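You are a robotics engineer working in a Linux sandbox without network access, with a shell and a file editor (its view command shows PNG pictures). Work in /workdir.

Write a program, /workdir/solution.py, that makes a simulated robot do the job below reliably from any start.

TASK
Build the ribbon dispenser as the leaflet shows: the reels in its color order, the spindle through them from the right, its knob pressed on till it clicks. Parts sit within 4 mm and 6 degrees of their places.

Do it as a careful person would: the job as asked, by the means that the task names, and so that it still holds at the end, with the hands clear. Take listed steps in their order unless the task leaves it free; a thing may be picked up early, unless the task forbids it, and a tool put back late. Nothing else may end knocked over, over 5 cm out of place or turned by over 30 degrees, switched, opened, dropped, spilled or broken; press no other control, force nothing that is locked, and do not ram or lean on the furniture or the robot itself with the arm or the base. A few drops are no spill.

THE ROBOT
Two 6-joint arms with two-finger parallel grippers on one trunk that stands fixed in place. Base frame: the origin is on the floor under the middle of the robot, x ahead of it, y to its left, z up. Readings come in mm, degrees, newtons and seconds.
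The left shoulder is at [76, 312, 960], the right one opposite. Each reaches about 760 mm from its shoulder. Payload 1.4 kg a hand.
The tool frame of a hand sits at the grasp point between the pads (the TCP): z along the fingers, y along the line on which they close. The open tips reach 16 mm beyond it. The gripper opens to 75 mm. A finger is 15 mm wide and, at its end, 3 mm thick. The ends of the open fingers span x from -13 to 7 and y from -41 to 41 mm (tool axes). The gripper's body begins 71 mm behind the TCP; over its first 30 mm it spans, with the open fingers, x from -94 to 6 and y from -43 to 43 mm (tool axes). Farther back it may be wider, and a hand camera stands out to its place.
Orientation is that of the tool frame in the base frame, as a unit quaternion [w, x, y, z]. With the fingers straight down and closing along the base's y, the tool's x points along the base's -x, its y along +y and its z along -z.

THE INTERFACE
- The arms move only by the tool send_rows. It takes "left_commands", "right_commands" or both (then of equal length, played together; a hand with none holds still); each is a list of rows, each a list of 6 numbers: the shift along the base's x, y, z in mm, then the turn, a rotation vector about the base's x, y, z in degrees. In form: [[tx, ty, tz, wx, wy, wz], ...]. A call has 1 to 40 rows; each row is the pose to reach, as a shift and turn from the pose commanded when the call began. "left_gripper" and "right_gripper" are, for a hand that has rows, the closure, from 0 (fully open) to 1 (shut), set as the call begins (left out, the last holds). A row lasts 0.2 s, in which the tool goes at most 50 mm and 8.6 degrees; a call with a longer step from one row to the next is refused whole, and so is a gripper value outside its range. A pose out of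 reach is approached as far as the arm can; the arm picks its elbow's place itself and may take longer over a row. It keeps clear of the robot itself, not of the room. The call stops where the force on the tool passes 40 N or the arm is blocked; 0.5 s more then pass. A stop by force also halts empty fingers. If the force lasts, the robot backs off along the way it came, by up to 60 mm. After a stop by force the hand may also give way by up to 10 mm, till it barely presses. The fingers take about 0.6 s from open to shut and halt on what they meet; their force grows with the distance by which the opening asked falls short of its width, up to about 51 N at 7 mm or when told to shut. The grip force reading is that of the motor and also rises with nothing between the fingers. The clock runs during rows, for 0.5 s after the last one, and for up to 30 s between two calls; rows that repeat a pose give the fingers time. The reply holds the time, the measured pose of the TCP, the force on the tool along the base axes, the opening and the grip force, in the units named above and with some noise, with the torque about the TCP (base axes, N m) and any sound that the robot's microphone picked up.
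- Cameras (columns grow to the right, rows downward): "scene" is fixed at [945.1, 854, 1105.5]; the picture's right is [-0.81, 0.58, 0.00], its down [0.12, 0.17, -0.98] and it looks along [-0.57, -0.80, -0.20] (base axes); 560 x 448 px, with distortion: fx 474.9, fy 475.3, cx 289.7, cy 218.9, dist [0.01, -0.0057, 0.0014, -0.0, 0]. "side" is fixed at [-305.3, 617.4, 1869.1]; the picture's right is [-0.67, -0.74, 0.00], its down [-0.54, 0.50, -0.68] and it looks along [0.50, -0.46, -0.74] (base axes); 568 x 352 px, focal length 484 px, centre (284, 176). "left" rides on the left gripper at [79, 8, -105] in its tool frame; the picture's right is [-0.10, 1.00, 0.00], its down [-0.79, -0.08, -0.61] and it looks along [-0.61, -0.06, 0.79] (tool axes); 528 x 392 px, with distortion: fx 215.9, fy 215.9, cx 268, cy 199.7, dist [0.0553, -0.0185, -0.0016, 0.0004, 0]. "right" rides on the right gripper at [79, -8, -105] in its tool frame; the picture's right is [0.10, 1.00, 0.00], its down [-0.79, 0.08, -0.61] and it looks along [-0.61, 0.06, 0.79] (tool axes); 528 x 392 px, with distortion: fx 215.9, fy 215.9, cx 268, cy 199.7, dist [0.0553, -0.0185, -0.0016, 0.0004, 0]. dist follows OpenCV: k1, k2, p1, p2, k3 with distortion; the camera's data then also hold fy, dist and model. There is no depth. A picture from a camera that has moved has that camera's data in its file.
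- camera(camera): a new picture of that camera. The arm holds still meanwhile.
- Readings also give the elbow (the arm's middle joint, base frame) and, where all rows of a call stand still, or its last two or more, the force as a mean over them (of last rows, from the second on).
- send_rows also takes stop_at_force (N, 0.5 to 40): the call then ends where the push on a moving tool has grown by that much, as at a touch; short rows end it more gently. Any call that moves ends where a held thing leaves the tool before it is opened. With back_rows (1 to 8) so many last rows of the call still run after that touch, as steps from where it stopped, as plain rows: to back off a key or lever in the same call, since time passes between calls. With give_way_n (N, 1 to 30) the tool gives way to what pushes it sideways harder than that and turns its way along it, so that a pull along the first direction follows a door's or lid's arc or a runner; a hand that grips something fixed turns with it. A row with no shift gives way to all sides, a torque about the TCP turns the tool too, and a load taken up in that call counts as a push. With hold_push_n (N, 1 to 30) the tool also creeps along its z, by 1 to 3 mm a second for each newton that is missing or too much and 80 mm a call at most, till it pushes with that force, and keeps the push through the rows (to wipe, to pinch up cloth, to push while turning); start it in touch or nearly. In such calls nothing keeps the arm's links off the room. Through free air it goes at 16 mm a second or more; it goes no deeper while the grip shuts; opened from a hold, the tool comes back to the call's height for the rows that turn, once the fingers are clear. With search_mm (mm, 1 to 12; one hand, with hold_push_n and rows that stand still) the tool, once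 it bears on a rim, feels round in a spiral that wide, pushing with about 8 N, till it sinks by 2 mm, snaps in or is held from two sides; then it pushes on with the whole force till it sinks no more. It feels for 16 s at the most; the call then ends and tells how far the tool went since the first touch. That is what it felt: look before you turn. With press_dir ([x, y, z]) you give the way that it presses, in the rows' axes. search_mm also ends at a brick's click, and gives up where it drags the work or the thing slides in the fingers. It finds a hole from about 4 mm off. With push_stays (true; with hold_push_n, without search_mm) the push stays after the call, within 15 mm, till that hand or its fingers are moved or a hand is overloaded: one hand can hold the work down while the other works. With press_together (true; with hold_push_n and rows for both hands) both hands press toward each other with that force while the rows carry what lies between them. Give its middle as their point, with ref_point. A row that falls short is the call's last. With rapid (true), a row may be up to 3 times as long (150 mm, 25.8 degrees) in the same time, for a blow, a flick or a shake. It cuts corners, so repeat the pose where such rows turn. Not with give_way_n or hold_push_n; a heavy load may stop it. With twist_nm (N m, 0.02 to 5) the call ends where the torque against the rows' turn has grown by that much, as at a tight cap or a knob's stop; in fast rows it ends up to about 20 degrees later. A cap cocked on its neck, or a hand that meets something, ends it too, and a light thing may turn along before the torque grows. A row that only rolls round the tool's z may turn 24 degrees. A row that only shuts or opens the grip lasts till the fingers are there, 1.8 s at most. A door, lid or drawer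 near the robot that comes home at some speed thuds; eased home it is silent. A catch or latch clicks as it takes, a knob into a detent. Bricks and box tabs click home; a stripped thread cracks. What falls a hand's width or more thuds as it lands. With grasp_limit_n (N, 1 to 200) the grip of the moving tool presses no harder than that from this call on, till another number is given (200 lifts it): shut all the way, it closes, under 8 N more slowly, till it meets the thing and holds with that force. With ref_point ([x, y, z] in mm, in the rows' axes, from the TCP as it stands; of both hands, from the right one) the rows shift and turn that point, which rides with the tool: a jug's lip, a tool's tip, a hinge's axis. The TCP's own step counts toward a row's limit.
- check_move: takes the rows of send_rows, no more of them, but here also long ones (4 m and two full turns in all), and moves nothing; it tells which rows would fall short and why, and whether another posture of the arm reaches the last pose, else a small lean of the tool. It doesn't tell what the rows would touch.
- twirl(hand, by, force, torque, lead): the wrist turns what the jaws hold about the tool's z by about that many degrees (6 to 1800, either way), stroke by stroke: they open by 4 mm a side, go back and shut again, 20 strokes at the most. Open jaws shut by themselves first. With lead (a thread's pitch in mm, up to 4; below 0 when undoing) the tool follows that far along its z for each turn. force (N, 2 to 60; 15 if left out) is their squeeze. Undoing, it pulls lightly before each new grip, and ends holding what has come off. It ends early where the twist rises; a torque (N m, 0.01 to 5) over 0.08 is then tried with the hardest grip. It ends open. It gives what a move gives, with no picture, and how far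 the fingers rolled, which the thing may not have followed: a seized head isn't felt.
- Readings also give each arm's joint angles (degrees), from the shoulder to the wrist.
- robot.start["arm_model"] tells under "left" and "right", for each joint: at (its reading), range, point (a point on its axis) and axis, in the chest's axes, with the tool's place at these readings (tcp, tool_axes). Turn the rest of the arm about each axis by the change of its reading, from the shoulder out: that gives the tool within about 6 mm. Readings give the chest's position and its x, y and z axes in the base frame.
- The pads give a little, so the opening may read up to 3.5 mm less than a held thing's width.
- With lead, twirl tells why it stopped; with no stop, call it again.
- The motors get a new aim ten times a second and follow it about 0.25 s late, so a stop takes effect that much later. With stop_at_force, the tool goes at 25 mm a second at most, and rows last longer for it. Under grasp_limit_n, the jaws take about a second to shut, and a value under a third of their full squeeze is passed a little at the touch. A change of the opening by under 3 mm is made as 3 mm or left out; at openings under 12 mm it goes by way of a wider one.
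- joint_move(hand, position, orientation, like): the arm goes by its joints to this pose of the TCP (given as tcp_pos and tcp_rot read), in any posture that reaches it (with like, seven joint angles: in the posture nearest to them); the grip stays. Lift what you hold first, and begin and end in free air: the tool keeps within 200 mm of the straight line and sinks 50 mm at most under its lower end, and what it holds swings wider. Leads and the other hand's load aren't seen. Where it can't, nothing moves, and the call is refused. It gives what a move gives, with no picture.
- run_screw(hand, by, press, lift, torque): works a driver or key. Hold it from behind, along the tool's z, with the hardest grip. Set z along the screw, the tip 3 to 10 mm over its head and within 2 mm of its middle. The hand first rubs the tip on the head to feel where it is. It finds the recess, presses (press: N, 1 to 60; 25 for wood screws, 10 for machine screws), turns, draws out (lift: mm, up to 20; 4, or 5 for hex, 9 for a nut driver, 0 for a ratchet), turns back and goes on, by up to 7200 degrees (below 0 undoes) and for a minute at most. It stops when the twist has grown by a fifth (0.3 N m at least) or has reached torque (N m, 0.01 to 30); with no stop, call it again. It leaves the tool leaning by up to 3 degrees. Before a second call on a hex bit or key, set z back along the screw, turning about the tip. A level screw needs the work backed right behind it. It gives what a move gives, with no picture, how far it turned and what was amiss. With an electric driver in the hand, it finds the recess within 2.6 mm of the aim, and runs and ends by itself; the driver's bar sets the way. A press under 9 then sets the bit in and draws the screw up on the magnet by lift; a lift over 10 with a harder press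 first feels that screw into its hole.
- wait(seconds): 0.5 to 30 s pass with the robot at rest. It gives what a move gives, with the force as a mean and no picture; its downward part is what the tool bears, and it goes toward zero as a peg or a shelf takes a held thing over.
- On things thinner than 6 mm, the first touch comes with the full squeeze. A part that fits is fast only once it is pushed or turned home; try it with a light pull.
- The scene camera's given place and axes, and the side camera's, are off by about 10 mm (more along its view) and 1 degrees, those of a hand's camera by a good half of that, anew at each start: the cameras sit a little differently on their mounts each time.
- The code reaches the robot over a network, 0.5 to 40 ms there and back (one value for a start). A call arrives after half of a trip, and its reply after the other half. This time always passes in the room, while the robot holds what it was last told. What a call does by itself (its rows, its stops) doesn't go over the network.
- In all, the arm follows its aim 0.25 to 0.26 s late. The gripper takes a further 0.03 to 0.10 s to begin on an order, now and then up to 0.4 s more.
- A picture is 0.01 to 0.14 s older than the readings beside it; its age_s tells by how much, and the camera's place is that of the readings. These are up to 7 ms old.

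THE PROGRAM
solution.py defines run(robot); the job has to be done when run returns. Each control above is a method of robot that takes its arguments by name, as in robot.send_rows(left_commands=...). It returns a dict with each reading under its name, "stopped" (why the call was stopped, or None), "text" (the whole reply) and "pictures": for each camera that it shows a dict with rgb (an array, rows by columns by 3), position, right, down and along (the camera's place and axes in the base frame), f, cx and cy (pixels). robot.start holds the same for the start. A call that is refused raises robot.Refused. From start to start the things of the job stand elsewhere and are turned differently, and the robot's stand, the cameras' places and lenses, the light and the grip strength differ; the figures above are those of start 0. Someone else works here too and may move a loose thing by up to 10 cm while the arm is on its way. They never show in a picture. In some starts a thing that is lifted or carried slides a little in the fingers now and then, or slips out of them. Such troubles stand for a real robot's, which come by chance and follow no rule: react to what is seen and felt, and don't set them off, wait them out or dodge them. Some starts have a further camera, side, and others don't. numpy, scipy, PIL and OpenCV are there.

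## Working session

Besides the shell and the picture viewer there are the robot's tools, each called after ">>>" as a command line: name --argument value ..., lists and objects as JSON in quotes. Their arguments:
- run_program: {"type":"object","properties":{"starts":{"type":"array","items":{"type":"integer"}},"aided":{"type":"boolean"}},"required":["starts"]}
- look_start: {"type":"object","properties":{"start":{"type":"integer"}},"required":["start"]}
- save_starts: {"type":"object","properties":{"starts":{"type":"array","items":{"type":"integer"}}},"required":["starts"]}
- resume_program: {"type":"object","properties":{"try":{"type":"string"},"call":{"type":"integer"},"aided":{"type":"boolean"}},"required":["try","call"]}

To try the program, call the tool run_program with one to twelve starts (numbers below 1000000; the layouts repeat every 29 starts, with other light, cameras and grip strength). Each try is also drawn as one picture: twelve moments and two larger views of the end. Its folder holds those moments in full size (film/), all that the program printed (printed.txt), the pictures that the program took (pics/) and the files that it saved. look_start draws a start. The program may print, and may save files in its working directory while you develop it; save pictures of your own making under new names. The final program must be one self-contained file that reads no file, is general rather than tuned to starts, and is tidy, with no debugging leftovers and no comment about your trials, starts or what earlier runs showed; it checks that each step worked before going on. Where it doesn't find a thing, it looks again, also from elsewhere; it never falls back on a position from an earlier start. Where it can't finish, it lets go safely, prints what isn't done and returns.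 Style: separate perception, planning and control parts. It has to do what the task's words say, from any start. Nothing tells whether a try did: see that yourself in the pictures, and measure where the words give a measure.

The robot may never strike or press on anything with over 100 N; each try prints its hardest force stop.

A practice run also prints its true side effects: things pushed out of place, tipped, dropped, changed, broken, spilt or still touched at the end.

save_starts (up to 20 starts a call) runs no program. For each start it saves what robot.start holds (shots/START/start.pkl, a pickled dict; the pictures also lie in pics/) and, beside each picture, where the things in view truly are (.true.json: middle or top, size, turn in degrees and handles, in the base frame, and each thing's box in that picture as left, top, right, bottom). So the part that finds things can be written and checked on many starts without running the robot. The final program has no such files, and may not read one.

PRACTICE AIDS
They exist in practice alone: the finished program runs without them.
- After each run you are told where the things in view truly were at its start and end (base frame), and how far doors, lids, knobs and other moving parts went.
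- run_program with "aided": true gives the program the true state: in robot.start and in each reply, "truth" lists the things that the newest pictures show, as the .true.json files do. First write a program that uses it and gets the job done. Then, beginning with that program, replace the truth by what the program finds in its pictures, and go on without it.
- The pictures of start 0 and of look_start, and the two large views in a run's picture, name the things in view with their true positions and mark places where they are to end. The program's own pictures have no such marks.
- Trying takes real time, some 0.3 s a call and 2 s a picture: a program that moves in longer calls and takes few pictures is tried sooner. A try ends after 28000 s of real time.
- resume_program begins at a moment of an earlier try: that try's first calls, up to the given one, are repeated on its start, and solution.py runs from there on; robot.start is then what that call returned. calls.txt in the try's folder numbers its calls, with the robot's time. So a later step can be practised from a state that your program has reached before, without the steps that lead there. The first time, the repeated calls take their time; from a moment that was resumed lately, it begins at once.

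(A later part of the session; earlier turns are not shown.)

```bash
cd /workdir; cat src/a_geometry.py src/b_kinematics.py src/c_shapes.py src/c_tkit.py
```

```text
import itertools
from collections import namedtuple
from functools import partial

import cv2
import numpy as np
from scipy.ndimage import gaussian_filter
from scipy.spatial import ConvexHull
from scipy.spatial.transform import Rotation

# ======================================================================================
# Geometry: poses are 4 x 4 matrices or stacks of them, lengths are mm and angles degrees.
# ======================================================================================

EX, EY, EZ = np.eye(3)


def unit(v):
    v = np.asarray(v, float)
    return v / np.maximum(np.linalg.norm(v, axis=-1, keepdims=True), 1e-12)


def norm(v):
    return np.linalg.norm(v, axis=-1)


def rot(vector):
    """Rotation matrices of rotation vectors."""
    vector = np.asarray(vector, float)
    return Rotation.from_rotvec(np.radians(vector).reshape(-1, 3)).as_matrix().reshape(vector.shape + (3,))


def rotvec(T):
    return np.degrees(Rotation.from_matrix(T[..., :3, :3].reshape(-1, 3, 3)).as_rotvec()).reshape(T.shape[:-2] + (3,))


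def pose(p=(0, 0, 0), R=np.eye(3)):
    p = np.asarray(p, float)
    T = np.zeros(np.broadcast_shapes(p.shape[:-1], R.shape[:-2]) + (4, 4))
    T[..., :3, :3], T[..., :3, 3], T[..., 3, 3] = R, p, 1
    return T


def turn(axis, angle):
    """Poses turned about a unit axis through the origin."""
    K, angle = np.cross(np.eye(3), axis), np.radians(angle)
    return pose(R=np.eye(3) + np.multiply.outer(np.sin(angle), K) + np.multiply.outer(1 - np.cos(angle), K @ K))


def origin(T):
    return T[..., :3, 3]


def inverse(T):
    R = np.swapaxes(T[..., :3, :3], -1, -2)
    return pose(-(R @ T[..., :3, 3:])[..., 0], R)


def apply(T, points):
    """Points carried by one pose, or by each of a stack."""
    moved = np.asarray(points, float) @ np.swapaxes(T[..., :3, :3], -1, -2)
    return moved + (origin(T) if T.ndim == 2 else origin(T)[..., None, :])


def shifted(T, shift):
    return pose(origin(T) + shift, T[..., :3, :3])


def nudged(T, step):
    """The pose shifted by the step's first half and turned about its own origin by the second."""
    step = np.asarray(step, float)
    return pose(origin(T) + step[..., :3], rot(step[..., 3:]) @ T[..., :3, :3])


def difference(A, B):
    """The step that takes pose B to pose A."""
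    return np.concatenate([origin(A) - origin(B), rotvec(A[..., :3, :3] @ np.swapaxes(B[..., :3, :3], -1, -2))], -1)


def angle_between(a, b):
    return np.degrees(np.arccos(np.clip((unit(a) * unit(b)).sum(-1), -1, 1)))


def turn_onto(a, b):
    """The smallest rotation that takes direction a to direction b."""
    axis = np.cross(unit(a), unit(b))
    if norm(axis) < 1e-9:
        axis = np.cross(a, EX if abs(unit(a)[0]) < 0.9 else EY)
    return rot(unit(axis) * angle_between(a, b))


def frame(z, y):
    """Axes with the given z and a y as near as possible to the given one."""
    x = unit(np.cross(y, z))
    z = np.broadcast_to(unit(z), x.shape)
    return np.stack([x, np.cross(z, x), z], -1)


def twist(point, axis, at):
    """How a pose whose origin is at a place shifts and turns for one degree about an axis through a point."""
    return np.concatenate([np.radians(np.cross(axis, at - point)), axis + 0 * at], -1)


# ======================================================================================
# The arms' nominal kinematics, in the robot's base frame. side is 1 for left, -1 for right.
# ======================================================================================

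SIDES = {"left": 1, "right": -1}
JOINT_RANGE = np.array([[-148, -88, 2, -88, 2, -118], [173, 118, 175, 88, 178, 118]], float)
UPPER_ARM, FOREARM, WRIST = 264.0, np.array([245.0, 0, 60]), 74.0
WRIST_TO_TOOL = pose([-44, 0, -166.3], np.diag([-1.0, 1, -1]))
LINK_MASSES = ((1.4, (0, 0, 132)), (1.0, (122, 0, 50)), (0.45, (0, 0, -55)), (0.4, (0, 0, -10)), (0.7, (-5, 0, -70)))


def joint_axes(side):
    return np.array([-side * EZ, EY, EY, EY, side * EX, side * EZ])


def chain(side, q):
    """The frames of the six joints and, last, of the tool."""
    offsets = ((60, 300 * side, 960), (20, 0, 0), (0, 0, UPPER_ARM), FOREARM, (0, 0, -WRIST), (0, 0, 0))
    angles = np.asarray(q, float) - [0, 0, 90, 90, 90, 0]
    frames = [np.eye(4)]
    for k, axis in enumerate(joint_axes(side)):
        frames.append(frames[-1] @ shifted(turn(axis, angles[..., k]), offsets[k]))
    return np.stack(frames[1:] + [frames[-1] @ WRIST_TO_TOOL], -3)


def joint_lines(side, frames):
    """A point on each joint's axis, and its direction."""
    return origin(frames[..., :6, :, :]), (frames[..., :6, :3, :3] @ joint_axes(side)[:, :, None])[..., 0]


def joints_for(side, tool):
    """The joint angles for tool poses, and by how many degrees they stay within the arm's range and reach."""
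    wrist = tool @ inverse(WRIST_TO_TOOL)
    place = origin(wrist) - [60, 300 * side, 960]
    swing = np.degrees(np.arctan2(place[..., 1], place[..., 0]))
    R = turn(EZ, -swing) @ wrist
    pitch = np.arctan2(R[..., 0, 2], R[..., 2, 2])
    lean = -np.degrees(np.arcsin(np.clip(R[..., 1, 2], -1, 1)))
    R = turn(EX, -lean) @ turn(EY, -np.degrees(pitch)) @ R
    roll = np.degrees(np.arctan2(R[..., 1, 0], R[..., 0, 0]))
    out, up = norm(place[..., :2]) - 20 + WRIST * np.sin(pitch), place[..., 2] + WRIST * np.cos(pitch)
    forearm = norm(FOREARM)
    cosine = (out ** 2 + up ** 2 - UPPER_ARM ** 2 - forearm ** 2) / (2 * UPPER_ARM * forearm)
    bend = np.arccos(np.clip(cosine, -1, 1))
    shoulder = np.degrees(np.arctan2(out, up) - np.arctan2(forearm * np.sin(bend), UPPER_ARM + forearm * np.cos(bend)))
    elbow = np.degrees(bend + np.arctan2(FOREARM[2], FOREARM[0]))
    q = np.stack([-side * swing, shoulder, elbow, np.degrees(pitch) + 180 - shoulder - elbow, 90 + side * lean, side * roll], -1)
    return q, joint_room(q) - 100 * np.maximum(abs(cosine) - 1, 0)


def joint_room(q):
    """Degrees to the nearest end of a joint's range; a nearly straight elbow counts as one."""
    return np.minimum(np.minimum(q - JOINT_RANGE[0], JOINT_RANGE[1] - q).min(-1), (q[..., 2] - 26) / 2)


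def weight_torques(side, q):
    """What the arm's own weight puts on each joint, in N m."""
    frames = chain(side, q)
    points, axes = joint_lines(side, frames)
    torques = np.zeros(np.shape(q))
    for link, (mass, middle) in enumerate(LINK_MASSES, 1):
        lever = apply(frames[..., link, :, :], [middle]) - points
        torques += (np.cross(lever, [0, 0, -9.81e-3 * mass]) * axes).sum(-1) * (np.arange(6) <= link)
    return torques


def read_joints(name, reply):
    """The joint angles of a reply, sharpened by its reading of the tool's pose."""
    q = np.delete(np.array(reply[name + "_joint angles"], float), 2)
    frames = chain(SIDES[name], q)
    read = pose(reply[name + "_tcp_pos"], Rotation.from_quat(np.roll(reply[name + "_tcp_rot"], -1)).as_matrix())
    weights = np.repeat([10.0, 20.0], 3)
    J = twist(*joint_lines(SIDES[name], frames), origin(frames[6])).T * weights[:, None]
    return q + np.linalg.solve(J.T @ J + 625 * np.eye(6), J.T @ (weights * difference(read, frames[6])))


# ======================================================================================
# Shapes: things are unions of convex pieces. They serve for seeing and for keeping clear.
# ======================================================================================

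COLOURS = ("mat", "grey", "dull", "wood", "brown", "red", "yellow", "blue", "pink", "green")


def box(x, y, z):
    return np.array([(a, b, c) for a in x for b in y for c in z], float)


def circle(radius, z, count=32):
    a = np.arange(count) * 2 * np.pi / count
    return np.c_[radius * np.cos(a), radius * np.sin(a), np.full(count, float(z))]


def lathe(*rings, count=32):
    """The corners of a piece that is round about z, from pairs of radius and z."""
    return np.vstack([circle(radius, z, count) for radius, z in rings])


def rectangle(x, y, z):
    return box(x, y, [z])[[0, 1, 3, 2]]


def along(start, end, step):
    count = max(1, int(round(norm(end - start) / step)))
    return start + np.outer((np.arange(count) + 0.5) / count, end - start)


class Shape:
    """pieces: (corners, colour) of convex solids. marks: (closed line, outward normal) of holes and rings on their faces.

    paint gives the colours of points of the skin where a piece has more than one.
    """

    EDGE_STEP = 2.5

    def __init__(self, pieces, marks=(), skin_step=6.0, paint=None):
        self.planes, self.bounds, lines, skin = [], [], [], []
        for corners, colour in pieces:
            hull = ConvexHull(corners)
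            self.planes.append(np.unique(np.round(hull.equations, 4), axis=0))
            self.bounds.append(np.array([corners.min(0), corners.max(0)]))
            lines += [line + (-1 if paint else COLOURS.index(colour),) for line in self._edges(hull)]
            skin += [(point, normal, colour) for point, normal in self._skin(hull, skin_step)]
        for line, normal in marks:
            lines += [(a, b, normal, normal, False, -1) for a, b in zip(line, np.roll(line, -1, 0))]
        self.pieces = [corners for corners, _ in pieces]
        self.corners = np.vstack(self.pieces)
        self.low, self.high = self.corners.min(0), self.corners.max(0)
        self.middle = (self.low + self.high) / 2
        self.radius = norm(self.corners - self.middle).max()
        samples = [(p, unit(b - a), min(norm(b - a), self.EDGE_STEP), *rest) for a, b, *rest in lines for p in along(a, b, self.EDGE_STEP)]
        self.edge, self.tangent, self.length, self.left, self.right, self.smooth, self.edge_colour = map(np.array, zip(*samples))
        points, normals, colours = map(np.array, zip(*skin))
        outer = self.distance(points + 0.3 * normals) > 0
        self.skin, self.normal, self.colour = points[outer], normals[outer], colours[outer]
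        self.colour = np.array([COLOURS.index(colour) for colour in (paint(self.skin) if paint else self.colour)])
        self.sketch = self.skin[::1 + len(self.skin) // 20]
        cloud = np.vstack([self.corners, self.edge[~self.smooth], self.skin])
        self.cloud = cloud[np.unique(np.round(cloud / skin_step), axis=0, return_index=True)[1]]

    @staticmethod
    def _edges(hull):
        normals = hull.equations[:, :3]
        for face, neighbours in enumerate(hull.neighbors):
            for k, other in enumerate(neighbours):
                bend = angle_between(normals[face], normals[other])
                if other > face and bend > 0.5:
                    yield *hull.points[np.delete(hull.simplices[face], k)], normals[face], normals[other], bend < 31

    @staticmethod
    def _skin(hull, step):
        random = np.random.default_rng(0)
        a, b, c = np.moveaxis(hull.points[hull.simplices], 1, 0)
        area = np.cumsum(norm(np.cross(b - a, c - a))) / 2
        faces = np.searchsorted(area, np.arange(0, area[-1], step ** 2))
        share = random.dirichlet([1, 1, 1], len(faces))
        return zip(np.einsum("nk,nkd->nd", share, hull.points[hull.simplices[faces]]), hull.equations[faces, :3])

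    def distance(self, points, far=40.0):
        """A lower bound of each point's distance from the shape, up to far; below zero inside it."""
        flat = points.reshape(-1, 3)
        result = np.full(len(flat), far)
        near = np.flatnonzero(np.maximum(self.low - flat, flat - self.high).max(1) < far)
        for planes, (low, high) in zip(self.planes, self.bounds):
            outside = np.maximum(low - flat[near], flat[near] - high)
            gap = np.where(outside.max(1) > 0, norm(np.maximum(outside, 0)), -far)
            closer = gap < result[near]
            rows = near[closer]
            gap = np.maximum(gap[closer], (flat[rows] @ planes[:, :3].T + planes[:, 3]).max(1))
            result[rows] = np.minimum(result[rows], gap)
        return result.reshape(points.shape[:-1])

    def hides(self, eye, points, margin):
        """Which points lie in or behind the shape, grown by a margin, as seen from the eye."""
        hidden = np.zeros(len(points), bool)
        sight = points - eye
        middle = self.middle - eye
        nearest = np.clip(sight @ middle / (sight ** 2).sum(1), 0, 1)
        rows = np.flatnonzero(norm(sight * nearest[:, None] - middle) < self.radius + 2 * abs(margin))
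        for planes in self.planes if len(rows) else ():
            rate = sight[rows] @ planes[:, :3].T
            cut = (margin - planes[:, :3] @ eye - planes[:, 3]) / np.where(abs(rate) < 1e-9, 1e-9, rate)
            enter, leave = np.where(rate < -1e-9, cut, 0).max(1), np.where(rate < -1e-9, 1, cut).min(1)
            hidden[rows] |= np.maximum(enter, 0) < np.minimum(leave, 1)
        return hidden

    def outline(self, eye):
        """Which of the edge points show as lines from the eye."""
        sight = unit(eye - self.edge)
        left, right = (sight * self.left).sum(1), (sight * self.right).sum(1)
        shown = np.flatnonzero(np.where(self.smooth, left * right < 0, np.maximum(left, right) > 0.03))
        return shown[~self.hides(eye, self.edge[shown], -0.25)]


def mirrored(corners):
    return corners * [1, -1, 1]


def finger_section(z, back, front, thickness):
    return box([back, front], [0, thickness], [z])


FINGER_SECTIONS = [finger_section(*s) for s in ((16, -4, 6, 3), (-10, -28, 6.5, 7), (-38, -54, 7, 18), (-55, -90, 7.5, 25), (-68, -90, 7.5, 25))]
FINGER_PIECES = [np.vstack(FINGER_SECTIONS[k:k + 2]) for k in range(4)]
FINGERS = {1: Shape([(piece, "grey") for piece in FINGER_PIECES], skin_step=8),
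           -1: Shape([(mirrored(piece), "grey") for piece in FINGER_PIECES], skin_step=8)}
PALM = Shape([(box([-94, 8], [-45, 45], [-92, -62]), "grey"), (lathe((36, -92), (36, -150), count=12) - 44 * EX, "grey")], skin_step=16)
CAMERA_HOUSING = Shape([(box([-10, 70], [-14, 14], [-125, -95]), "grey"), (box([62, 104], [-28, 28], [-135, -90]), "grey")], skin_step=14)
WRIST_LINK = Shape([(apply(turn(EX, 90), lathe((32, -36), (32, 36), count=8)), "grey"),
                    (box([-36, 36], [-32, 32], [-104, -30]), "grey")], skin_step=24)
FOREARM_LINK = Shape([(np.vstack([box([0], [-35, 35], [-30, 85]), box([245], [-30, 30], [32, 88])]), "grey")], skin_step=30)


def hand_shapes(tool, opening, camera=True):
    fingers = [(FINGERS[s], tool @ pose(np.multiply.outer(opening, s * EY / 2))) for s in (1, -1)]
    return fingers + [(PALM, tool)] + [(CAMERA_HOUSING, tool)] * camera
# ======================================================================================
# The kit, as the leaflet shows it. Round parts have z along their axis; the others have
# the axes that they end up with. Seats are given in the frame of the dispenser's base.
# ======================================================================================

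SLOT_Y, PLATE_TOP, AXLE_HEIGHT, RAIL_HEIGHT, POCKET_PITCH = 82.0, 21.5, 53.5, 99.5, 28.0
HEAD_Y, KNOB_Y = -99.0, 99.0
REELS_FROM_LEFT = ("red", "yellow", "blue", "pink", "green")
ACROSS = turn(EX, -90)


def reel_shape(colour):
    def paint(points):
        radius = norm(points[:, :2])
        return np.where((abs(points[:, 2]) < 9.4) | (abs(radius - 19) < 5), colour, "grey")

    rings = [(circle(radius, 11 * s), s * EZ) for s in (1, -1) for radius in (8, 14, 24)]
    flanges = [(lathe((28, 9.5 * s), (28, 11 * s), count=48), "grey") for s in (1, -1)]
    return Shape([(lathe((26.8, -9.5), (26.8, 9.5), count=48), colour)] + flanges, rings, paint=paint)


BASE = Shape([(box([-40, 40], [-105, 105], [0, PLATE_TOP]), "wood"), (box([-32, 32], [-71.5, 71.5], [PLATE_TOP, 41.5]), "wood")],
             [(rectangle([-15.5, 15.5], [y - 6, y + 6], PLATE_TOP), EZ) for y in (SLOT_Y, -SLOT_Y)], skin_step=10)
POST = Shape([(np.vstack([box([-25.5, 25.5], [-6, 6], [-32, 22.5]), box([-17, 17], [-6, 6], [40])]), "wood"),
              (box([-15, 15], [-5.5, 5.5], [-48, -32]), "wood"), (lathe((4, 40), (4, 48), (2.5, 52), count=16), "wood")],
             [(apply(ACROSS, circle(4.5, 6, 16)), EY), (apply(ACROSS, circle(5, -6, 16)), -EY)])
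RAIL = Shape([(box([-15, 15], [-100, 100], [-6, 6]), "wood")],
             [(circle(4.5, 6 * s, 16) + y * EY, s * EZ) for s in (1, -1) for y in (SLOT_Y, -SLOT_Y)])
KNOB = Shape([(lathe((12, -10), (12, 8), (10, 10)), "brown")], skin_step=4)
SPINDLE = Shape([(lathe((10, -10), (12, -8), (12, 10)), "brown"), (lathe((4, 10), (4, 193), (2.5, 198.5), count=16), "grey")], skin_step=4)


def blocks(corners, places, colour="wood"):
    return Shape([(corners + [x, y, 0], colour) for x, y in places], skin_step=20)


# What is fixed to the board: the holders of the posts, and the rests of the spindle and of the rail.
FIXTURES = [blocks(box([-22, 22], [-12, 12], [0, 15.5]), [(90, 200), (90, 280)]),
            blocks(box([-13, 13], [-6, 6], [0, 14]), [(-105.5, 40), (-105.5, -60)]),
            blocks(box([-22, 22], [-5, 5], [0, 8]), [(110, -240), (110, -340)])]
SPINDLE_ON_RESTS = shifted(ACROSS, [-105.5, -99.3, 16])
TABLE_TOP = -9.0

# The room in which the leaflet stands, leaning back behind the mat.
LEAFLET = Shape([(np.vstack([box([198, 420], [-275, 275], [TABLE_TOP]), box([290, 420], [-275, 275], [270])]), "grey")], skin_step=200)

# A grasp is a pose of the tool in the part's frame. final tells whether it is fit for seating the part.
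Grasp = namedtuple("Grasp", "tool width final cost")


def pinches(centres, closing, first, angles, depths, width, final):
    """Grasps that close along one axis and come from several angles round it.

    centres are pairs of a point and its cost; depths are pairs of how far the fingertips pass that point and its cost.
    """
    grasps = []
    for (centre, far), angle, (depth, shallow), sign in itertools.product(centres, angles, depths, (1, -1)):
        axes = frame(apply(turn(closing, angle), first), sign * closing)
        grasps.append(Grasp(pose(centre - axes @ [0, 0, 16 - depth], axes), width, final, far + shallow))
    return grasps


class Kind:
    """What one sort of part is like.

    symmetries: its turns that change nothing. rests: the poses in which it lies or stands on a level top.
    way_in: the direction, in the base's frame, in which it goes home; mouths: how far short of home it can be caught on a rim;
    tips: its points that have to find their way; aim: by how many mm and degrees they may miss.
    """

    def __init__(self, shape, colour, symmetries, rests, grasps=(), squeeze=200, way_in=-EZ, mouths=(0,), lead=25, tips=(), aim=None):
        self.shape, self.colour, self.symmetries, self.squeeze = shape, COLOURS.index(colour), symmetries, squeeze
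        self.rests = np.array([shifted(T, -EZ * apply(T, shape.corners)[:, 2].min()) for T in rests])
        self.grasps, self.way_in, self.mouths, self.entry, self.lead = list(grasps), way_in, mouths, mouths[0], lead
        self.tips, self.aim = np.array(tips, float), aim
        self.round = len(symmetries) > 4

    def nearest(self, T, other):
        """Of the poses that look like T, the one turned least from the other."""
        if self.round:
            axes = np.array([T[:3, :3] @ flip[:3, 2] for flip in self.symmetries])
            axis = axes[np.argmax(axes @ other[:3, 2])]
            return pose(origin(T), turn_onto(other[:3, 2], axis) @ other[:3, :3])
        alike = T @ self.symmetries
        return alike[np.argmin(norm(difference(alike, other)[:, 3:]))]


UPRIGHT, ROUND = np.eye(4), turn(EZ, np.arange(0, 360, 15.0))
FULL_CIRCLE = np.arange(-180, 180, 15.0)

BASE_KIND = Kind(BASE, "wood", turn(EZ, np.array([0, 180.0])), [UPRIGHT])
POST_KIND = Kind(
    POST, "wood", UPRIGHT[None], [UPRIGHT, turn(EX, 90), turn(EX, -90)],
    pinches([(18 * EZ, 0), (28 * EZ, 0.8)], EY, -EZ, np.arange(-90, 91, 10), [(18, 0)], 12, True)
    + pinches([(5 * EZ, 0.5)], EX, -EZ, FULL_CIRCLE, [(12, 0), (2.5, 1)], 52, False),
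    mouths=(16,), tips=[(-13, 0, -48), (13, 0, -48)], aim=((0.45, 0.4, 3.5), (2.5, 2.5, 3)))
REEL_KINDS = {colour: Kind(
    reel_shape(colour), colour, np.concatenate([ROUND, ROUND @ turn(EX, 180)]), [UPRIGHT, turn(EX, 90)],
    pinches([(0 * EZ, 0.3)], EY, -EZ, (0, 15, 30, 45, 55, 90), [(7, 0)], 56, False)
    + pinches([(21 * EX, 0)], EZ, -EX, [0], [(6, 0)], 22, True)[:1],
    squeeze=22, mouths=(19,), lead=45, tips=[(0, 0, 0)], aim=((1.5, 0.7, 3.5), (1.5, 20, 1.5))) for colour in REELS_FROM_LEFT}
SPINDLE_KIND = Kind(
    SPINDLE, "brown", ROUND, [turn(EX, 92.4)],
    pinches([(-2 * EZ, 0)], EY, EZ, np.arange(0, 121, 15), [(8, 0)], 24, True),
    way_in=EY, mouths=(187.5, 23.5), lead=18, tips=[(0, 0, 198.5)], aim=((0.9, 3.5, 0.9), (0.8, 20, 0.8)))
KNOB_KIND = Kind(
    KNOB, "brown", ROUND, [UPRIGHT, turn(EX, 90), turn(EX, 180)],
    pinches([(0 * EZ, 0)], EY, -EZ, np.arange(0, 181, 15), [(6, 0), (3, 0.6)], 24, True)
    + pinches([(0 * EZ, 0.5)], EZ, EX, [0], [(7, 0)], 20, False),
    way_in=-EY, mouths=(11,), lead=20, tips=[(0, 0, -10)], aim=((0.6, 3.5, 0.6), (2.5, 20, 2.5)))
RAIL_KIND = Kind(
    RAIL, "wood", turn(EZ, np.array([0, 180.0])), [UPRIGHT],
    pinches([(y * EY, (y / 70) ** 2) for y in (0, 30, 60, 85)], EX, -EZ, np.arange(-80, 81, 10), [(4, 0), (1.5, 0.5), (-1, 1.5)], 30, True)
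    + pinches([(y * EY, 1 + (y / 70) ** 2) for y in (0, 45)], EZ, EX, FULL_CIRCLE, [(4, 0)], 12, True),
    mouths=(12,), tips=[(0, SLOT_Y, -6), (0, -SLOT_Y, -6)], aim=((0.9, 0.8, 3.5), (1.2, 2.5, 20)))


class Part:
    """A part of the kit: its seat, where it is over the board if that is known, and which arm holds it how."""

    def __init__(self, name, kind, seat=None):
        self.name, self.kind, self.shape, self.seat = name, kind, kind.shape, seat
        self.lies, self.seated, self.doubtful = None, False, False
        self.holder = self.in_hand = self.grasp = None

    @property
    def pose(self):
        return self.holder.tool() @ self.in_hand if self.holder else self.lies


class Kit:
    """The base, and the other parts in the leaflet's order."""

    def __init__(self):
        self.base = Part("base", BASE_KIND)
        self.posts = [Part(f"{name} post", POST_KIND, pose([0, SIDES[name] * SLOT_Y, AXLE_HEIGHT])) for name in ("right", "left")]
        self.reels = [Part(f"{colour} reel", REEL_KINDS[colour], shifted(ACROSS, [0, (2 - k) * POCKET_PITCH, AXLE_HEIGHT]))
                      for k, colour in enumerate(REELS_FROM_LEFT)]
        self.spindle = Part("spindle", SPINDLE_KIND, shifted(ACROSS, [0, HEAD_Y, AXLE_HEIGHT]))
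        self.knob = Part("knob", KNOB_KIND, shifted(ACROSS, [0, KNOB_Y, AXLE_HEIGHT]))
        self.rail = Part("top rail", RAIL_KIND, pose(RAIL_HEIGHT * EZ))
        self.parts = self.posts + self.reels + [self.spindle, self.knob, self.rail]

    def home(self, part):
        return self.base.lies @ part.seat

    def way_in(self, part):
        return self.base.lies[:3, :3] @ part.kind.way_in

    def progress(self, part):
        """How far a part is short of home along its way in, how far its tips are beside that way, and how far it is turned."""
        home = part.kind.nearest(self.home(part), part.pose)
        miss = apply(home, part.kind.tips) - apply(part.pose, part.kind.tips)
        return (miss @ self.way_in(part)).mean(), norm(np.cross(miss, self.way_in(part))).max(), norm(difference(home, part.pose)[3:])

    def guided(self, part):
        """Whether a part is some way into its seat."""
        short, aside, turned = self.progress(part)
        return -5 < short < part.kind.entry and aside < 6 and turned < 12

    def in_seat(self, part):
        short, aside, turned = self.progress(part)
        return abs(short) < 2.5 and aside < 3 and turned < 5

    def put(self, part, T):
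        """Notes where a part lies. What is seated in the base goes with it."""
        if part is self.base and part.lies is not None:
            for other in self.parts:
                if other.seated and not other.holder:
                    other.lies = T @ inverse(part.lies) @ other.lies
        part.lies = T

    def things(self, *without):
        """The shapes and poses of all that is known to be there, but for some parts."""
        parts = [part for part in [self.base] + self.parts if part not in without and part.pose is not None]
        return [(part.shape, part.pose) for part in parts] + [(shape, np.eye(4)) for shape in FIXTURES]
```

```bash
cd /workdir; cat src/d_picture.py src/e_fitting.py src/f_calibration.py
```

```text
# ======================================================================================
# Perception: pictures, and where their camera stands over the board
#
# The board frame has its origin in the middle of the cutting mat's face, x away from the
# robot, y to its left and z up. The mat's grid gives each picture's true pose in it.
# ======================================================================================

GRID = 20.0
GRID_HALF = np.array([140.0, 400.0])
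BOLD_LINE = (2, 0)
MAT_HALF = np.array([154.0, 414.0])
SQUARES = np.arange(-15, 16)

# Logarithms of red and of blue over green, less those of the mat, which takes out the light's and the camera's cast.
HUES = (("mat", 0, 0), ("grey", 0.39, 0.11), ("wood", 0.6, -0.24), ("wood", 0.78, -0.48), ("brown", 0.61, -0.04),
        ("red", 1.3, 0.15), ("red", 1.05, 0.03), ("yellow", 0.55, -0.8), ("yellow", 0.45, -0.62), ("blue", -0.03, 0.56),
        ("pink", 0.72, 0.3), ("green", -0.16, -0.25), ("green", -0.33, -0.34))
USUAL_MAT = (76, 109, 90)

# How well a thing of one colour (row) explains a pixel of another (column).
AFFINITY = 2 * np.eye(len(COLOURS)) - 1
AFFINITY[:, COLOURS.index("dull")] = 0
for _thing, _pixel, _value in (("wood", "brown", 0.6), ("brown", "wood", 0.3), ("brown", "dull", 0.3), ("grey", "dull", 0.5)):
    AFFINITY[COLOURS.index(_thing), COLOURS.index(_pixel)] = _value


class Picture:
    """An image with its lens, the pose that the robot reads for it and its pose over the board."""

    def __init__(self, data):
        self.rgb = np.asarray(data["rgb"])
        self.height, self.width = self.rgb.shape[:2]
        u, _, v = np.linalg.svd(np.array([data["right"], data["down"], data["along"]], float).T)
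        self.read_pose = pose(data["position"], u @ v)
        self.K = np.array([[data["f"], 0, data["cx"]], [0, data.get("fy", data["f"]), data["cy"]], [0, 0, 1]], float)
        self.dist = np.array(data.get("dist", np.zeros(5)), float)
        self.pose = None
        self.located, self.spread = False, None
        self.hands = []
        self.smooth = cv2.GaussianBlur(self.rgb.astype(np.float32), (0, 0), 0.6)
        smooth = np.log(cv2.GaussianBlur(self.rgb.astype(np.float32), (0, 0), 1.2) + 4)
        over_red, over_blue = smooth[..., 1] - smooth[..., 0], smooth[..., 1] - smooth[..., 2]
        self.mat = (over_red > 0.17) & (over_blue > -0.1) & (over_blue < 0.2 + 0.3 * over_red)
        smooth = np.log(cv2.GaussianBlur(self.rgb.astype(np.float32), (0, 0), 0.8) + 6)
        smooth -= np.median(smooth[self.mat], 0) if self.mat.sum() > 5000 else np.log(USUAL_MAT)
        red, blue, light = smooth[..., 0] - smooth[..., 1], smooth[..., 2] - smooth[..., 1], smooth.mean(2)
        nearest = np.argmin([(red - r) ** 2 + (blue - b) ** 2 + (name == "brown") * (light > 0.25) for name, r, b in HUES], 0)
        self.colours = np.array([COLOURS.index(name) for name, _, _ in HUES], np.uint8)[nearest]
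        dull = (self.colours == COLOURS.index("grey")) & (light < 0.1) | (self.colours == COLOURS.index("mat")) & (light < -0.9)
        self.colours[dull] = COLOURS.index("dull")

    def pixels(self, points):
        """Where points given in the camera's own frame fall in the image."""
        z = np.maximum(points[..., 2], 1e-3)
        x, y = points[..., 0] / z, points[..., 1] / z
        k1, k2, p1, p2, k3 = self.dist
        r = np.minimum(x * x + y * y, 3.0)
        gain = 1 + r * (k1 + r * (k2 + r * k3))
        u = x * gain + 2 * p1 * x * y + p2 * (r + 2 * x * x)
        v = y * gain + p1 * (r + 2 * y * y) + 2 * p2 * x * y
        return np.stack([self.K[0, 0] * u + self.K[0, 2], self.K[1, 1] * v + self.K[1, 2]], -1)

    def project(self, points):
        return self.pixels(apply(inverse(self.pose), points))

    def rays(self, uv):
        """Unit rays through pixels, in the camera's own frame."""
        uv = np.asarray(uv, float)
        if uv.size == 0:
            return np.zeros((0, 3))
        flat = cv2.undistortPointsIter(uv.reshape(-1, 1, 2), self.K, self.dist, None, None, (3, 12, 1e-6))
        return unit(np.concatenate([flat.reshape(uv.shape), np.ones(uv.shape[:-1] + (1,))], -1))

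    def on_plane(self, uv, z=0.0):
        d = self.rays(uv) @ self.pose[:3, :3].T
        return self.pose[:3, 3] + d * ((z - self.pose[2, 3]) / np.minimum(d[..., 2], -1e-3))[..., None]

    def inside(self, uv, margin=2):
        u, v = uv[..., 0], uv[..., 1]
        return (u >= margin) & (u <= self.width - 1 - margin) & (v >= margin) & (v <= self.height - 1 - margin)

    def lookup(self, image, uv):
        u = np.clip(np.rint(uv[..., 0]), 0, self.width - 1).astype(int)
        return image[np.clip(np.rint(uv[..., 1]), 0, self.height - 1).astype(int), u]

    def covered(self, things):
        """Which pixels show one of these things, or nearly so."""
        mask = np.zeros((self.height, self.width), np.uint8)
        for shape, T in things:
            for corners in shape.pieces:
                local = apply(inverse(self.pose) @ T, corners)
                local = local[(local[:, 2] > 10) & (norm(local[:, :2]) < 3 * local[:, 2])]
                if len(local) > 2:
                    cv2.fillConvexPoly(mask, cv2.convexHull(np.rint(self.pixels(local)).astype(np.int32)), 1)
        return cv2.dilate(mask, np.ones((3, 3), np.uint8)) > 0

    def sample(self, image, uv):
        """Bilinear samples of an image at a 2-D array of pixels."""
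        uv = np.clip(uv, -1e4, 1e4).astype(np.float32)
        return cv2.remap(image, uv[..., 0], uv[..., 1], cv2.INTER_LINEAR, borderMode=cv2.BORDER_REPLICATE)


class GridLines:
    """The points of a picture that lie on the mat's grid lines, and the camera pose that explains them."""

    def __init__(self, picture):
        self.picture = picture
        mask = cv2.erode(picture.mat.astype(np.uint8), np.ones((5, 5), np.uint8)) > 0
        mask[:3] = mask[-3:] = mask[:, :3] = mask[:, -3:] = False
        grey = np.log(picture.rgb.astype(np.float32).mean(2) + 12)
        gx, gy, xx, yy, xy = (gaussian_filter(grey, 1.0, order=o) for o in ((0, 1), (1, 0), (0, 2), (2, 0), (1, 1)))
        bend = (xx + yy) / 2 - np.hypot((xx - yy) / 2, xy)
        across = 0.5 * np.arctan2(-2 * gaussian_filter(xy, 1.2), -gaussian_filter(xx - yy, 1.2))
        nx, ny = np.cos(across), np.sin(across)
        offset = -(gx * nx + gy * ny) / np.minimum(bend, -1e-6)
        noise = self._noise(gaussian_filter(grey, 3.0), abs(xy), mask)
        keep = mask & (bend < -3 * noise) & (abs(offset * nx) <= 0.55) & (abs(offset * ny) <= 0.55)
        _, labels, stats, _ = cv2.connectedComponentsWithStats(keep.astype(np.uint8))
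        keep &= stats[labels, cv2.CC_STAT_AREA] >= 4
        v, u = np.nonzero(keep)
        uv, normal = np.c_[u + (offset * nx)[keep], v + (offset * ny)[keep]], np.c_[nx[keep], ny[keep]]
        self.strength, self.certainty = -bend[keep], np.clip(-bend[keep] / noise[keep] - 2.5, 0.5, 3)
        self.ray = picture.rays(uv)
        self.beside = picture.rays(uv + normal)
        self.plane = unit(np.cross(self.ray, picture.rays(uv + normal[:, ::-1] * [-1, 1])))

    @staticmethod
    def _noise(light, grain, mask):
        """The grain at each pixel, which is stronger in the shade."""
        if mask.sum() < 500:
            return np.ones_like(light)
        order = np.argsort(light[mask])
        bands = np.split(order, (len(order) * np.array([0.08, 0.2, 0.4, 0.7])).astype(int))
        return 1.48 * np.interp(light, *([np.median(image[mask][band]) for band in bands] for image in (light, grain)))

    def _sorted(self, T, every=1):
        """Points sharp enough to use: index, the coordinate that their line fixes, and mm per pixel."""
        R = T[:3, :3]
        d, e, m = self.ray[::every] @ R.T, self.beside[::every] @ R.T, abs(self.plane[::every] @ R.T)
        axis = (m[:, 0] < m[:, 1]).astype(int)
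        rows = np.arange(len(d))
        step = e[rows, axis] / np.minimum(e[:, 2], -1e-3) - d[rows, axis] / np.minimum(d[:, 2], -1e-3)
        coarse = np.maximum(abs(step) * T[2, 3], 0.05)
        use = (d[:, 2] < -0.15) & (m[rows, 1 - axis] < 0.3) & (coarse < 3.5)
        return rows[use] * every, axis[use], coarse[use]

    def refine(self, T, tolerances, every=1):
        """Pulls the pose onto the nearest lines. Gives it with the number and share of points that fit and its spread."""
        index, axis, coarse = self._sorted(T, every)
        if len(index) < 60:
            return T, 0, 0.0, np.full(6, 99.0)
        rows = np.arange(len(index))
        for tolerance in tolerances:
            d = self.ray[index] @ T[:3, :3].T
            reach = d * (T[2, 3] / -np.minimum(d[:, 2], -0.05))[:, None]
            place = (T[:3, 3] + reach)[rows, axis]
            miss = (place - GRID * np.round(place / GRID)) / coarse
            slope = np.eye(3)[axis]
            slope[:, 2] = -d[rows, axis] / np.minimum(d[:, 2], -0.05)
            J = np.c_[slope, np.radians(np.cross(reach, slope))] / coarse[:, None]
            weight = 1 / (1 + (miss / tolerance) ** 2) ** 2
            H = J.T @ (J * weight[:, None]) + np.eye(6) * 0.01
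            T = nudged(T, -np.linalg.solve(H, J.T @ (weight * miss)))
        fits = abs(miss) < 0.8
        return T, int(fits.sum()) * every, np.average(fits, weights=self.certainty[index]), 0.35 * np.sqrt(np.diag(np.linalg.inv(H)))

    def lock(self, T, lean):
        """Searches leans and heights round the pose for the one under which the lines come out evenly spaced."""
        index, axis, coarse = self._sorted(T)
        if len(index) < 150:
            return []
        near = np.argsort(coarse)[:max(150, int(0.6 * len(index)))]
        near = near[::max(1, len(near) // 500)]
        index, axis = index[near], axis[near]
        rows = np.arange(len(index))
        heights = T[2, 3] + np.arange(-8 * lean, 8 * lean, 1.5)
        found = []
        for a in np.arange(-lean, lean + 0.1, 1.5):
            for b in np.arange(-lean, lean + 0.1, 1.5):
                R = rot([a, b, 0]) @ T[:3, :3]
                m = self.plane[index] @ R.T
                R = rot(-EZ * np.degrees(np.angle(np.sum(np.exp(4j * np.arctan2(m[:, 1], m[:, 0]))))) / 4) @ R
                d = self.ray[index] @ R.T
                waves = np.exp(2j * np.pi / GRID * heights[:, None] * (d[rows, axis] / -np.minimum(d[:, 2], -0.05)))
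                sums = np.stack([waves[:, axis == k].sum(1) for k in (0, 1)], 1)
                best = np.argmax(abs(sums).sum(1))
                xy = -np.angle(sums[best]) * GRID / (2 * np.pi)
                xy += GRID * np.round((T[:2, 3] - xy) / GRID)
                found.append((abs(sums[best]).sum(), pose([*xy, heights[best]], R)))
        found.sort(key=lambda f: -f[0])
        return [f[1] for f in found[:6]]

    def square_costs(self, T):
        """How ill the mat's rim and bold lines fit if a pose that fits the grid is shifted by SQUARES along x or y."""
        picture = self.picture
        index, axis, coarse = self._sorted(T)
        d = self.ray[index] @ T[:3, :3].T
        place = (T[:3, 3] + d * (T[2, 3] / -d[:, 2])[:, None])[:, :2]
        v, u = np.mgrid[2:picture.height:4, 2:picture.width:4].reshape(2, -1)
        d = picture.rays(np.c_[u, v]) @ T[:3, :3].T
        steep = d[:, 2] < -0.28
        floor = (T[:3, 3] + d[steep] * (T[2, 3] / -d[steep, 2:]))[:, :2]
        green = floor[cv2.erode(picture.mat.astype(np.uint8), np.ones((5, 5), np.uint8))[v, u][steep] > 0]
        costs = []
        for k in (0, 1):
            mine = (axis == k) & (coarse < 2.2)
            line = np.round(place[mine, k] / GRID).astype(int)
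            strength = np.log(self.strength[index][mine])
            strength = strength - (np.median(strength) if len(strength) else 0)
            bold = [strength[line % 5 == r].sum() / ((line % 5 == r).sum() + 30) for r in range(5)]
            costs.append([150 * np.mean(abs(green[:, k] + s * GRID) > MAT_HALF[k] + 2)
                          + 150 * np.mean(abs(place[:, k] + s * GRID) > GRID_HALF[k] + 3)
                          - 15 * bold[(BOLD_LINE[k] - s) % 5] for s in SQUARES])
        return np.array(costs)


def on_nearest_square(T, guess):
    """Of the poses whole squares from T, which fit the grid as well, the one nearest the guess."""
    return shifted(T, GRID * np.round((origin(guess) - origin(T)) / GRID) * [1, 1, 0])


def locate(picture, guess, lean=3.0):
    """Sets the picture's pose over the board from the grid, or to the guess where it shows too little of that."""
    lines = GridLines(picture)
    tight = (1.0, 0.7, 0.6, 0.5, 0.5)
    T, count, share, spread = lines.refine(guess, (4, 3, 2, 1.5, 1.2) + tight)
    if share < 0.7:
        tries = [lines.refine(start, (2, 2, 1.5, 1.2) + tight, every=3) for start in lines.lock(guess, lean)]
        tries = [found for found in tries if found[0][2, 3] > 0.6 * guess[2, 3]]
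        if tries:
            T, count, share, spread = lines.refine(max(tries, key=lambda t: t[2])[0], tight)
    away = difference(T, guess)
    picture.located = count >= 250 and share >= 0.6 and max(spread[:3]) < 0.8 and abs(away[2]) < 5 * lean and norm(away[3:]) < 1.8 * lean
    picture.pose = on_nearest_square(T, guess) if picture.located else guess
    picture.spread, picture.grid_fit = spread, (count, share)
    return lines
def in_sight(picture, points, others):
    """Which points of the board frame the picture shows, with the hands and other things in the way."""
    local = apply(inverse(picture.pose), points)
    shown = (local[:, 2] > 20) & (norm(local[:, :2]) < 1.7 * local[:, 2]) & picture.inside(picture.pixels(local), 4)
    for shape, T in list(others) + picture.hands:
        if shown.any():
            back = inverse(T)
            shown[shown] = ~shape.hides(apply(back, origin(picture.pose)), apply(back, points[shown]), 1.5)
    return shown


class EdgeSearch:
    """The lines that a shape should show in a picture, and the picture's edges found across each of them."""

    STEP = 0.5

    def __init__(self, picture, shape, T, others, reach):
        rows = shape.outline(apply(inverse(T), origin(picture.pose)))
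        rows = rows[in_sight(picture, apply(T, shape.edge[rows]), others)]
        points = apply(T, shape.edge[rows])
        self.uv = picture.project(points)
        gradient = np.stack([picture.project(points + 0.1 * axis) - self.uv for axis in np.eye(3)], -1) * 10
        tangent = (gradient @ (shape.tangent[rows] @ T[:3, :3].T)[:, :, None])[..., 0]
        self.weight = np.minimum(norm(tangent) * shape.length[rows] / 3, 1)
        tangent = unit(tangent)
        self.across = tangent[:, ::-1] * [1, -1]
        slope = (self.across[:, None] @ gradient)[:, 0]
        self.jacobian = np.c_[slope, np.radians(np.cross(points - origin(T), slope))]
        steps = np.arange(-reach - 1.5, reach + 1.6, self.STEP)
        self.offset = self.strength = np.zeros((0, len(steps) - 4))
        if len(rows):
            left, right = shape.left[rows] @ T[:3, :3].T, shape.right[rows] @ T[:3, :3].T
            sight = origin(picture.pose) - points
            inward = -np.sign((slope * (left + right)).sum(1)) * ((sight * left).sum(1) * (sight * right).sum(1) < 0)
            self._find_edges(picture, steps, tangent, shape.edge_colour[rows], inward)

    def _find_edges(self, picture, steps, tangent, colour, inward):
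        """Bare steel shows by its hue, not by its glints; an edge with a foreign colour on its inner side counts for little."""
        line = self.uv[:, None] + steps[:, None] * self.across[:, None]
        profile = sum(picture.sample(picture.smooth, line + k * tangent[:, None]) for k in (-1.2, 0, 1.2)) / 3
        steel = colour == COLOURS.index("grey")
        profile[steel] *= (150 / (profile[steel].mean(2, keepdims=True) + 10)) ** 0.85
        inner = picture.lookup(picture.colours, line[:, 2:-2] + 1.5 * (inward[:, None] * self.across)[:, None])
        foreign = (AFFINITY[colour[:, None], inner] < 0) & ((colour >= 0) & (inward != 0))[:, None]
        change = norm(profile[:, 2:] - profile[:, :-2])
        before, at, after = change[:, :-2], change[:, 1:-1], change[:, 2:]
        peak = (at > before) & (at >= after)
        self.offset = steps[2:-2] + peak * self.STEP * (after - before) / (2 * np.maximum(2 * at - before - after, 1e-6))
        contrast = at / (norm(profile[:, 2:-2]) + 40)
        self.strength = peak * contrast ** 2 / (contrast ** 2 + np.where(steel, 0.04, 0.08)[:, None] ** 2) * np.where(foreign, 0.15, 1)

    def pull(self, step, blur):
        """For the shape moved by a small step: how surely each line point has an edge near it, and how far off that is."""
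        miss = self.offset - (self.jacobian @ step)[:, None]
        vote = self.strength * np.exp(-0.5 * (miss / blur) ** 2)
        total = vote.sum(1)
        return self.weight * total / (total + 0.15), (vote * miss).sum(1) / np.maximum(total, 1e-9)


def stiffness(spread, axes=np.eye(3)):
    """The information matrix of a pose known to these spreads along and about the given axes."""
    both = np.kron(np.eye(2), axes[:3, :3])
    return both @ np.diag(1 / np.square(np.asarray(spread, float))) @ both.T


class Fit:
    """A shape's pose as the edges in some pictures give it, from a start near it and a prior belief."""

    # The points of one edge err alike, so each counts for less than a measurement of its own.
    TRUST = 0.3

    def __init__(self, shape, start, pictures, others, prior, blurs=(3, 2, 1.2, 0.7)):
        self.pose = start
        for blur in blurs:
            searches = [EdgeSearch(picture, shape, self.pose, others, np.ceil(2 * blur + 1)) for picture in pictures]
            J = np.vstack([search.jacobian for search in searches])
            step, away, trust = np.zeros(6), difference(self.pose, start), self.TRUST / max(blur, 1)
            for _ in range(6):
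                weight, miss = np.hstack([search.pull(step, blur) for search in searches])
                information = trust * J.T @ (J * weight[:, None]) + prior
                step += np.linalg.solve(information, trust * J.T @ (weight * miss) - prior @ (away + step))
            self.pose = nudged(self.pose, step)
        self.support = weight.sum() / max(sum(search.weight.sum() for search in searches), 1)
        self.spread = np.sqrt(np.diag(np.linalg.inv(information)))


def nominal_mount(side):
    """A hand camera's pose in its tool frame, as the robot's data sheet has it."""
    return pose([79.4, 7.6 * side, -105], frame([-0.6095, -0.0598 * side, 0.7905], [-0.7868, -0.0772 * side, -0.6124]))


# A picture with the arm's joint readings, and the way that each joint last moved.
Sight = namedtuple("Sight", "q way picture")


class ArmModel:
    """Where an arm's camera and fingers truly are over the board for its joint readings, learnt from located pictures.

    The unknowns are the robot's stand, the camera's mount, and each joint's offset, sag under weight and play.
    """

    PRIOR = np.array([[300, 300, 60, 1, 1, 3], [5, 5, 8, 0.7, 0.7, 0.7], [2, 2, 2, 4, 2, 2], [0.5] * 6, [0.2] * 6], float)
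    NOISE = np.repeat([0.4, 0.1], 3)
    ANY_SQUARE = np.array([1e3, 1e3, 0, 0, 0, 0])

    def __init__(self, side):
        self.side, self.first_stand = side, pose([-490, 40, -749])
        self.values = np.zeros((5, 6))
        self.samples = []
        self.local = (np.zeros(6), np.zeros(6))
        self._derive()

    def _derive(self):
        self.stand = nudged(np.eye(4), self.values[0]) @ self.first_stand
        self.mount = nominal_mount(self.side) @ nudged(np.eye(4), self.values[1])

    def _joint_error(self, q, way):
        return self.values[2] + self.values[3] * weight_torques(self.side, q) + self.values[4] * way

    def _near_error(self, q, way):
        """The joints' error, with what the newest picture left unexplained for postures near its own."""
        at, rest = self.local
        return self._joint_error(q, way) + rest * np.exp(-((q - at) ** 2).sum(-1, keepdims=True) / 800)

    def frames(self, q, way=0):
        """The true frames of the joints and, last, of the tool."""
        return self.stand @ chain(self.side, q + self._near_error(q, way))

    def camera(self, q, way):
        return self.frames(q, way)[6] @ self.mount

    def joints_for(self, tool, way=0):
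        """The readings at which the tool truly has these poses."""
        true = joints_for(self.side, inverse(self.stand) @ tool)[0]
        return true - self._near_error(true - self._joint_error(true, way), way)

    def room(self, tool):
        """By how many degrees the joints stay within their range at these poses, both truly and as they read."""
        true, room = joints_for(self.side, inverse(self.stand) @ tool)
        return np.minimum(room, joint_room(true - self._joint_error(np.array([0, 20, 110, 0, 90, 0.0]), 0)))

    def _jacobian(self, q, way):
        frames = self.stand @ chain(self.side, q + self._joint_error(q, way))
        camera = frames[:, 6] @ self.mount
        at, own = origin(camera)[:, None], np.swapaxes(camera[:, :3, :3], 1, 2)
        joints = twist(*joint_lines(self.side, frames), at)
        board = np.broadcast_to(np.eye(3), own.shape)
        columns = [np.concatenate([board, 0 * board], -1), twist(0 * at, board, at), np.concatenate([own, 0 * own], -1),
                   twist(at, own, at + 0 * own), joints, joints * weight_torques(self.side, q)[..., None], joints * way[..., None]]
        return camera, np.swapaxes(np.concatenate(columns, 1), 1, 2)

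    def _sample(self, sight, doubt=0):
        return sight.q, sight.way, sight.picture.pose, np.hypot(self.NOISE, 3 * sight.picture.spread) + doubt

    def _refit(self):
        q, way, seen, noise = map(np.array, zip(*self.samples))
        prior = 1 / self.PRIOR.ravel()
        for round_ in range(4):
            camera, J = self._jacobian(q, way)
            miss = difference(seen, camera) / noise
            trust = (1 + (miss ** 2).mean(1) / 9 * (round_ > 1)) ** -0.5
            A = np.vstack([(J * (trust[:, None] / noise)[..., None]).reshape(-1, 30), np.diag(prior)])
            b = np.r_[(miss * trust[:, None]).ravel(), -prior * self.values.ravel()]
            self.values = self.values + np.linalg.lstsq(A, b, rcond=None)[0].reshape(5, 6)
            self._derive()

    def calibrate(self, sights):
        """Learns the arm from its first pictures: from their lean and height, then from their squares, one by one.

        Gives the costs of the whole squares by which the board may still be miscounted.
        """
        grids = {}
        for k, sight in 2 * list(enumerate(sights)):
            if k not in grids:
                lines = locate(sight.picture, self.camera(sight.q, sight.way), 7.5 if len(grids) < 3 else 3.0)
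                if sight.picture.located:
                    grids[k] = lines
                    self.samples.append(self._sample(sight, self.ANY_SQUARE))
                    self._refit()
        for row, k in enumerate(grids):
            sights[k].picture.pose = on_nearest_square(sights[k].picture.pose, self.camera(sights[k].q, sights[k].way))
            self.samples[row] = self._sample(sights[k])
            self._refit()
        return sum(np.minimum(lines.square_costs(lines.picture.pose), 60) for lines in grids.values())

    def shift_board(self, shift):
        self.first_stand = shifted(self.first_stand, shift)
        self.samples = [(q, way, shifted(camera, shift), noise) for q, way, camera, noise in self.samples]
        self._refit()

    def learn(self, sight):
        """Refines the model by a located picture, and makes it agree with that one as far as it is sharp."""
        self.samples = [s for s in self.samples if abs(s[0] - sight.q).max() > 2 or abs(s[1] - sight.way).max() > 0.5]
        self.samples = self.samples[-120:] + [self._sample(sight)]
        self._refit()
        true = joints_for(self.side, inverse(self.stand) @ sight.picture.pose @ inverse(self.mount))[0]
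        self.local = (sight.q, true - sight.q - self._joint_error(sight.q, sight.way))


def agree_on_squares(models, costs):
    """The shifts of the two arms' boards that fit the mat's rim and bold lines best and put both on one trunk."""
    apart = np.subtract(*(apply(model.stand, [60, 0, 960]) for model in models))
    shifts = np.zeros((2, 3))
    for axis in (0, 1):
        total = costs[0][axis][:, None] + costs[1][axis] + ((apart[axis] + GRID * (SQUARES[:, None] - SQUARES)) / 10) ** 2
        shifts[:, axis] = GRID * SQUARES[list(np.unravel_index(np.argmin(total), total.shape))]
    return shifts
```

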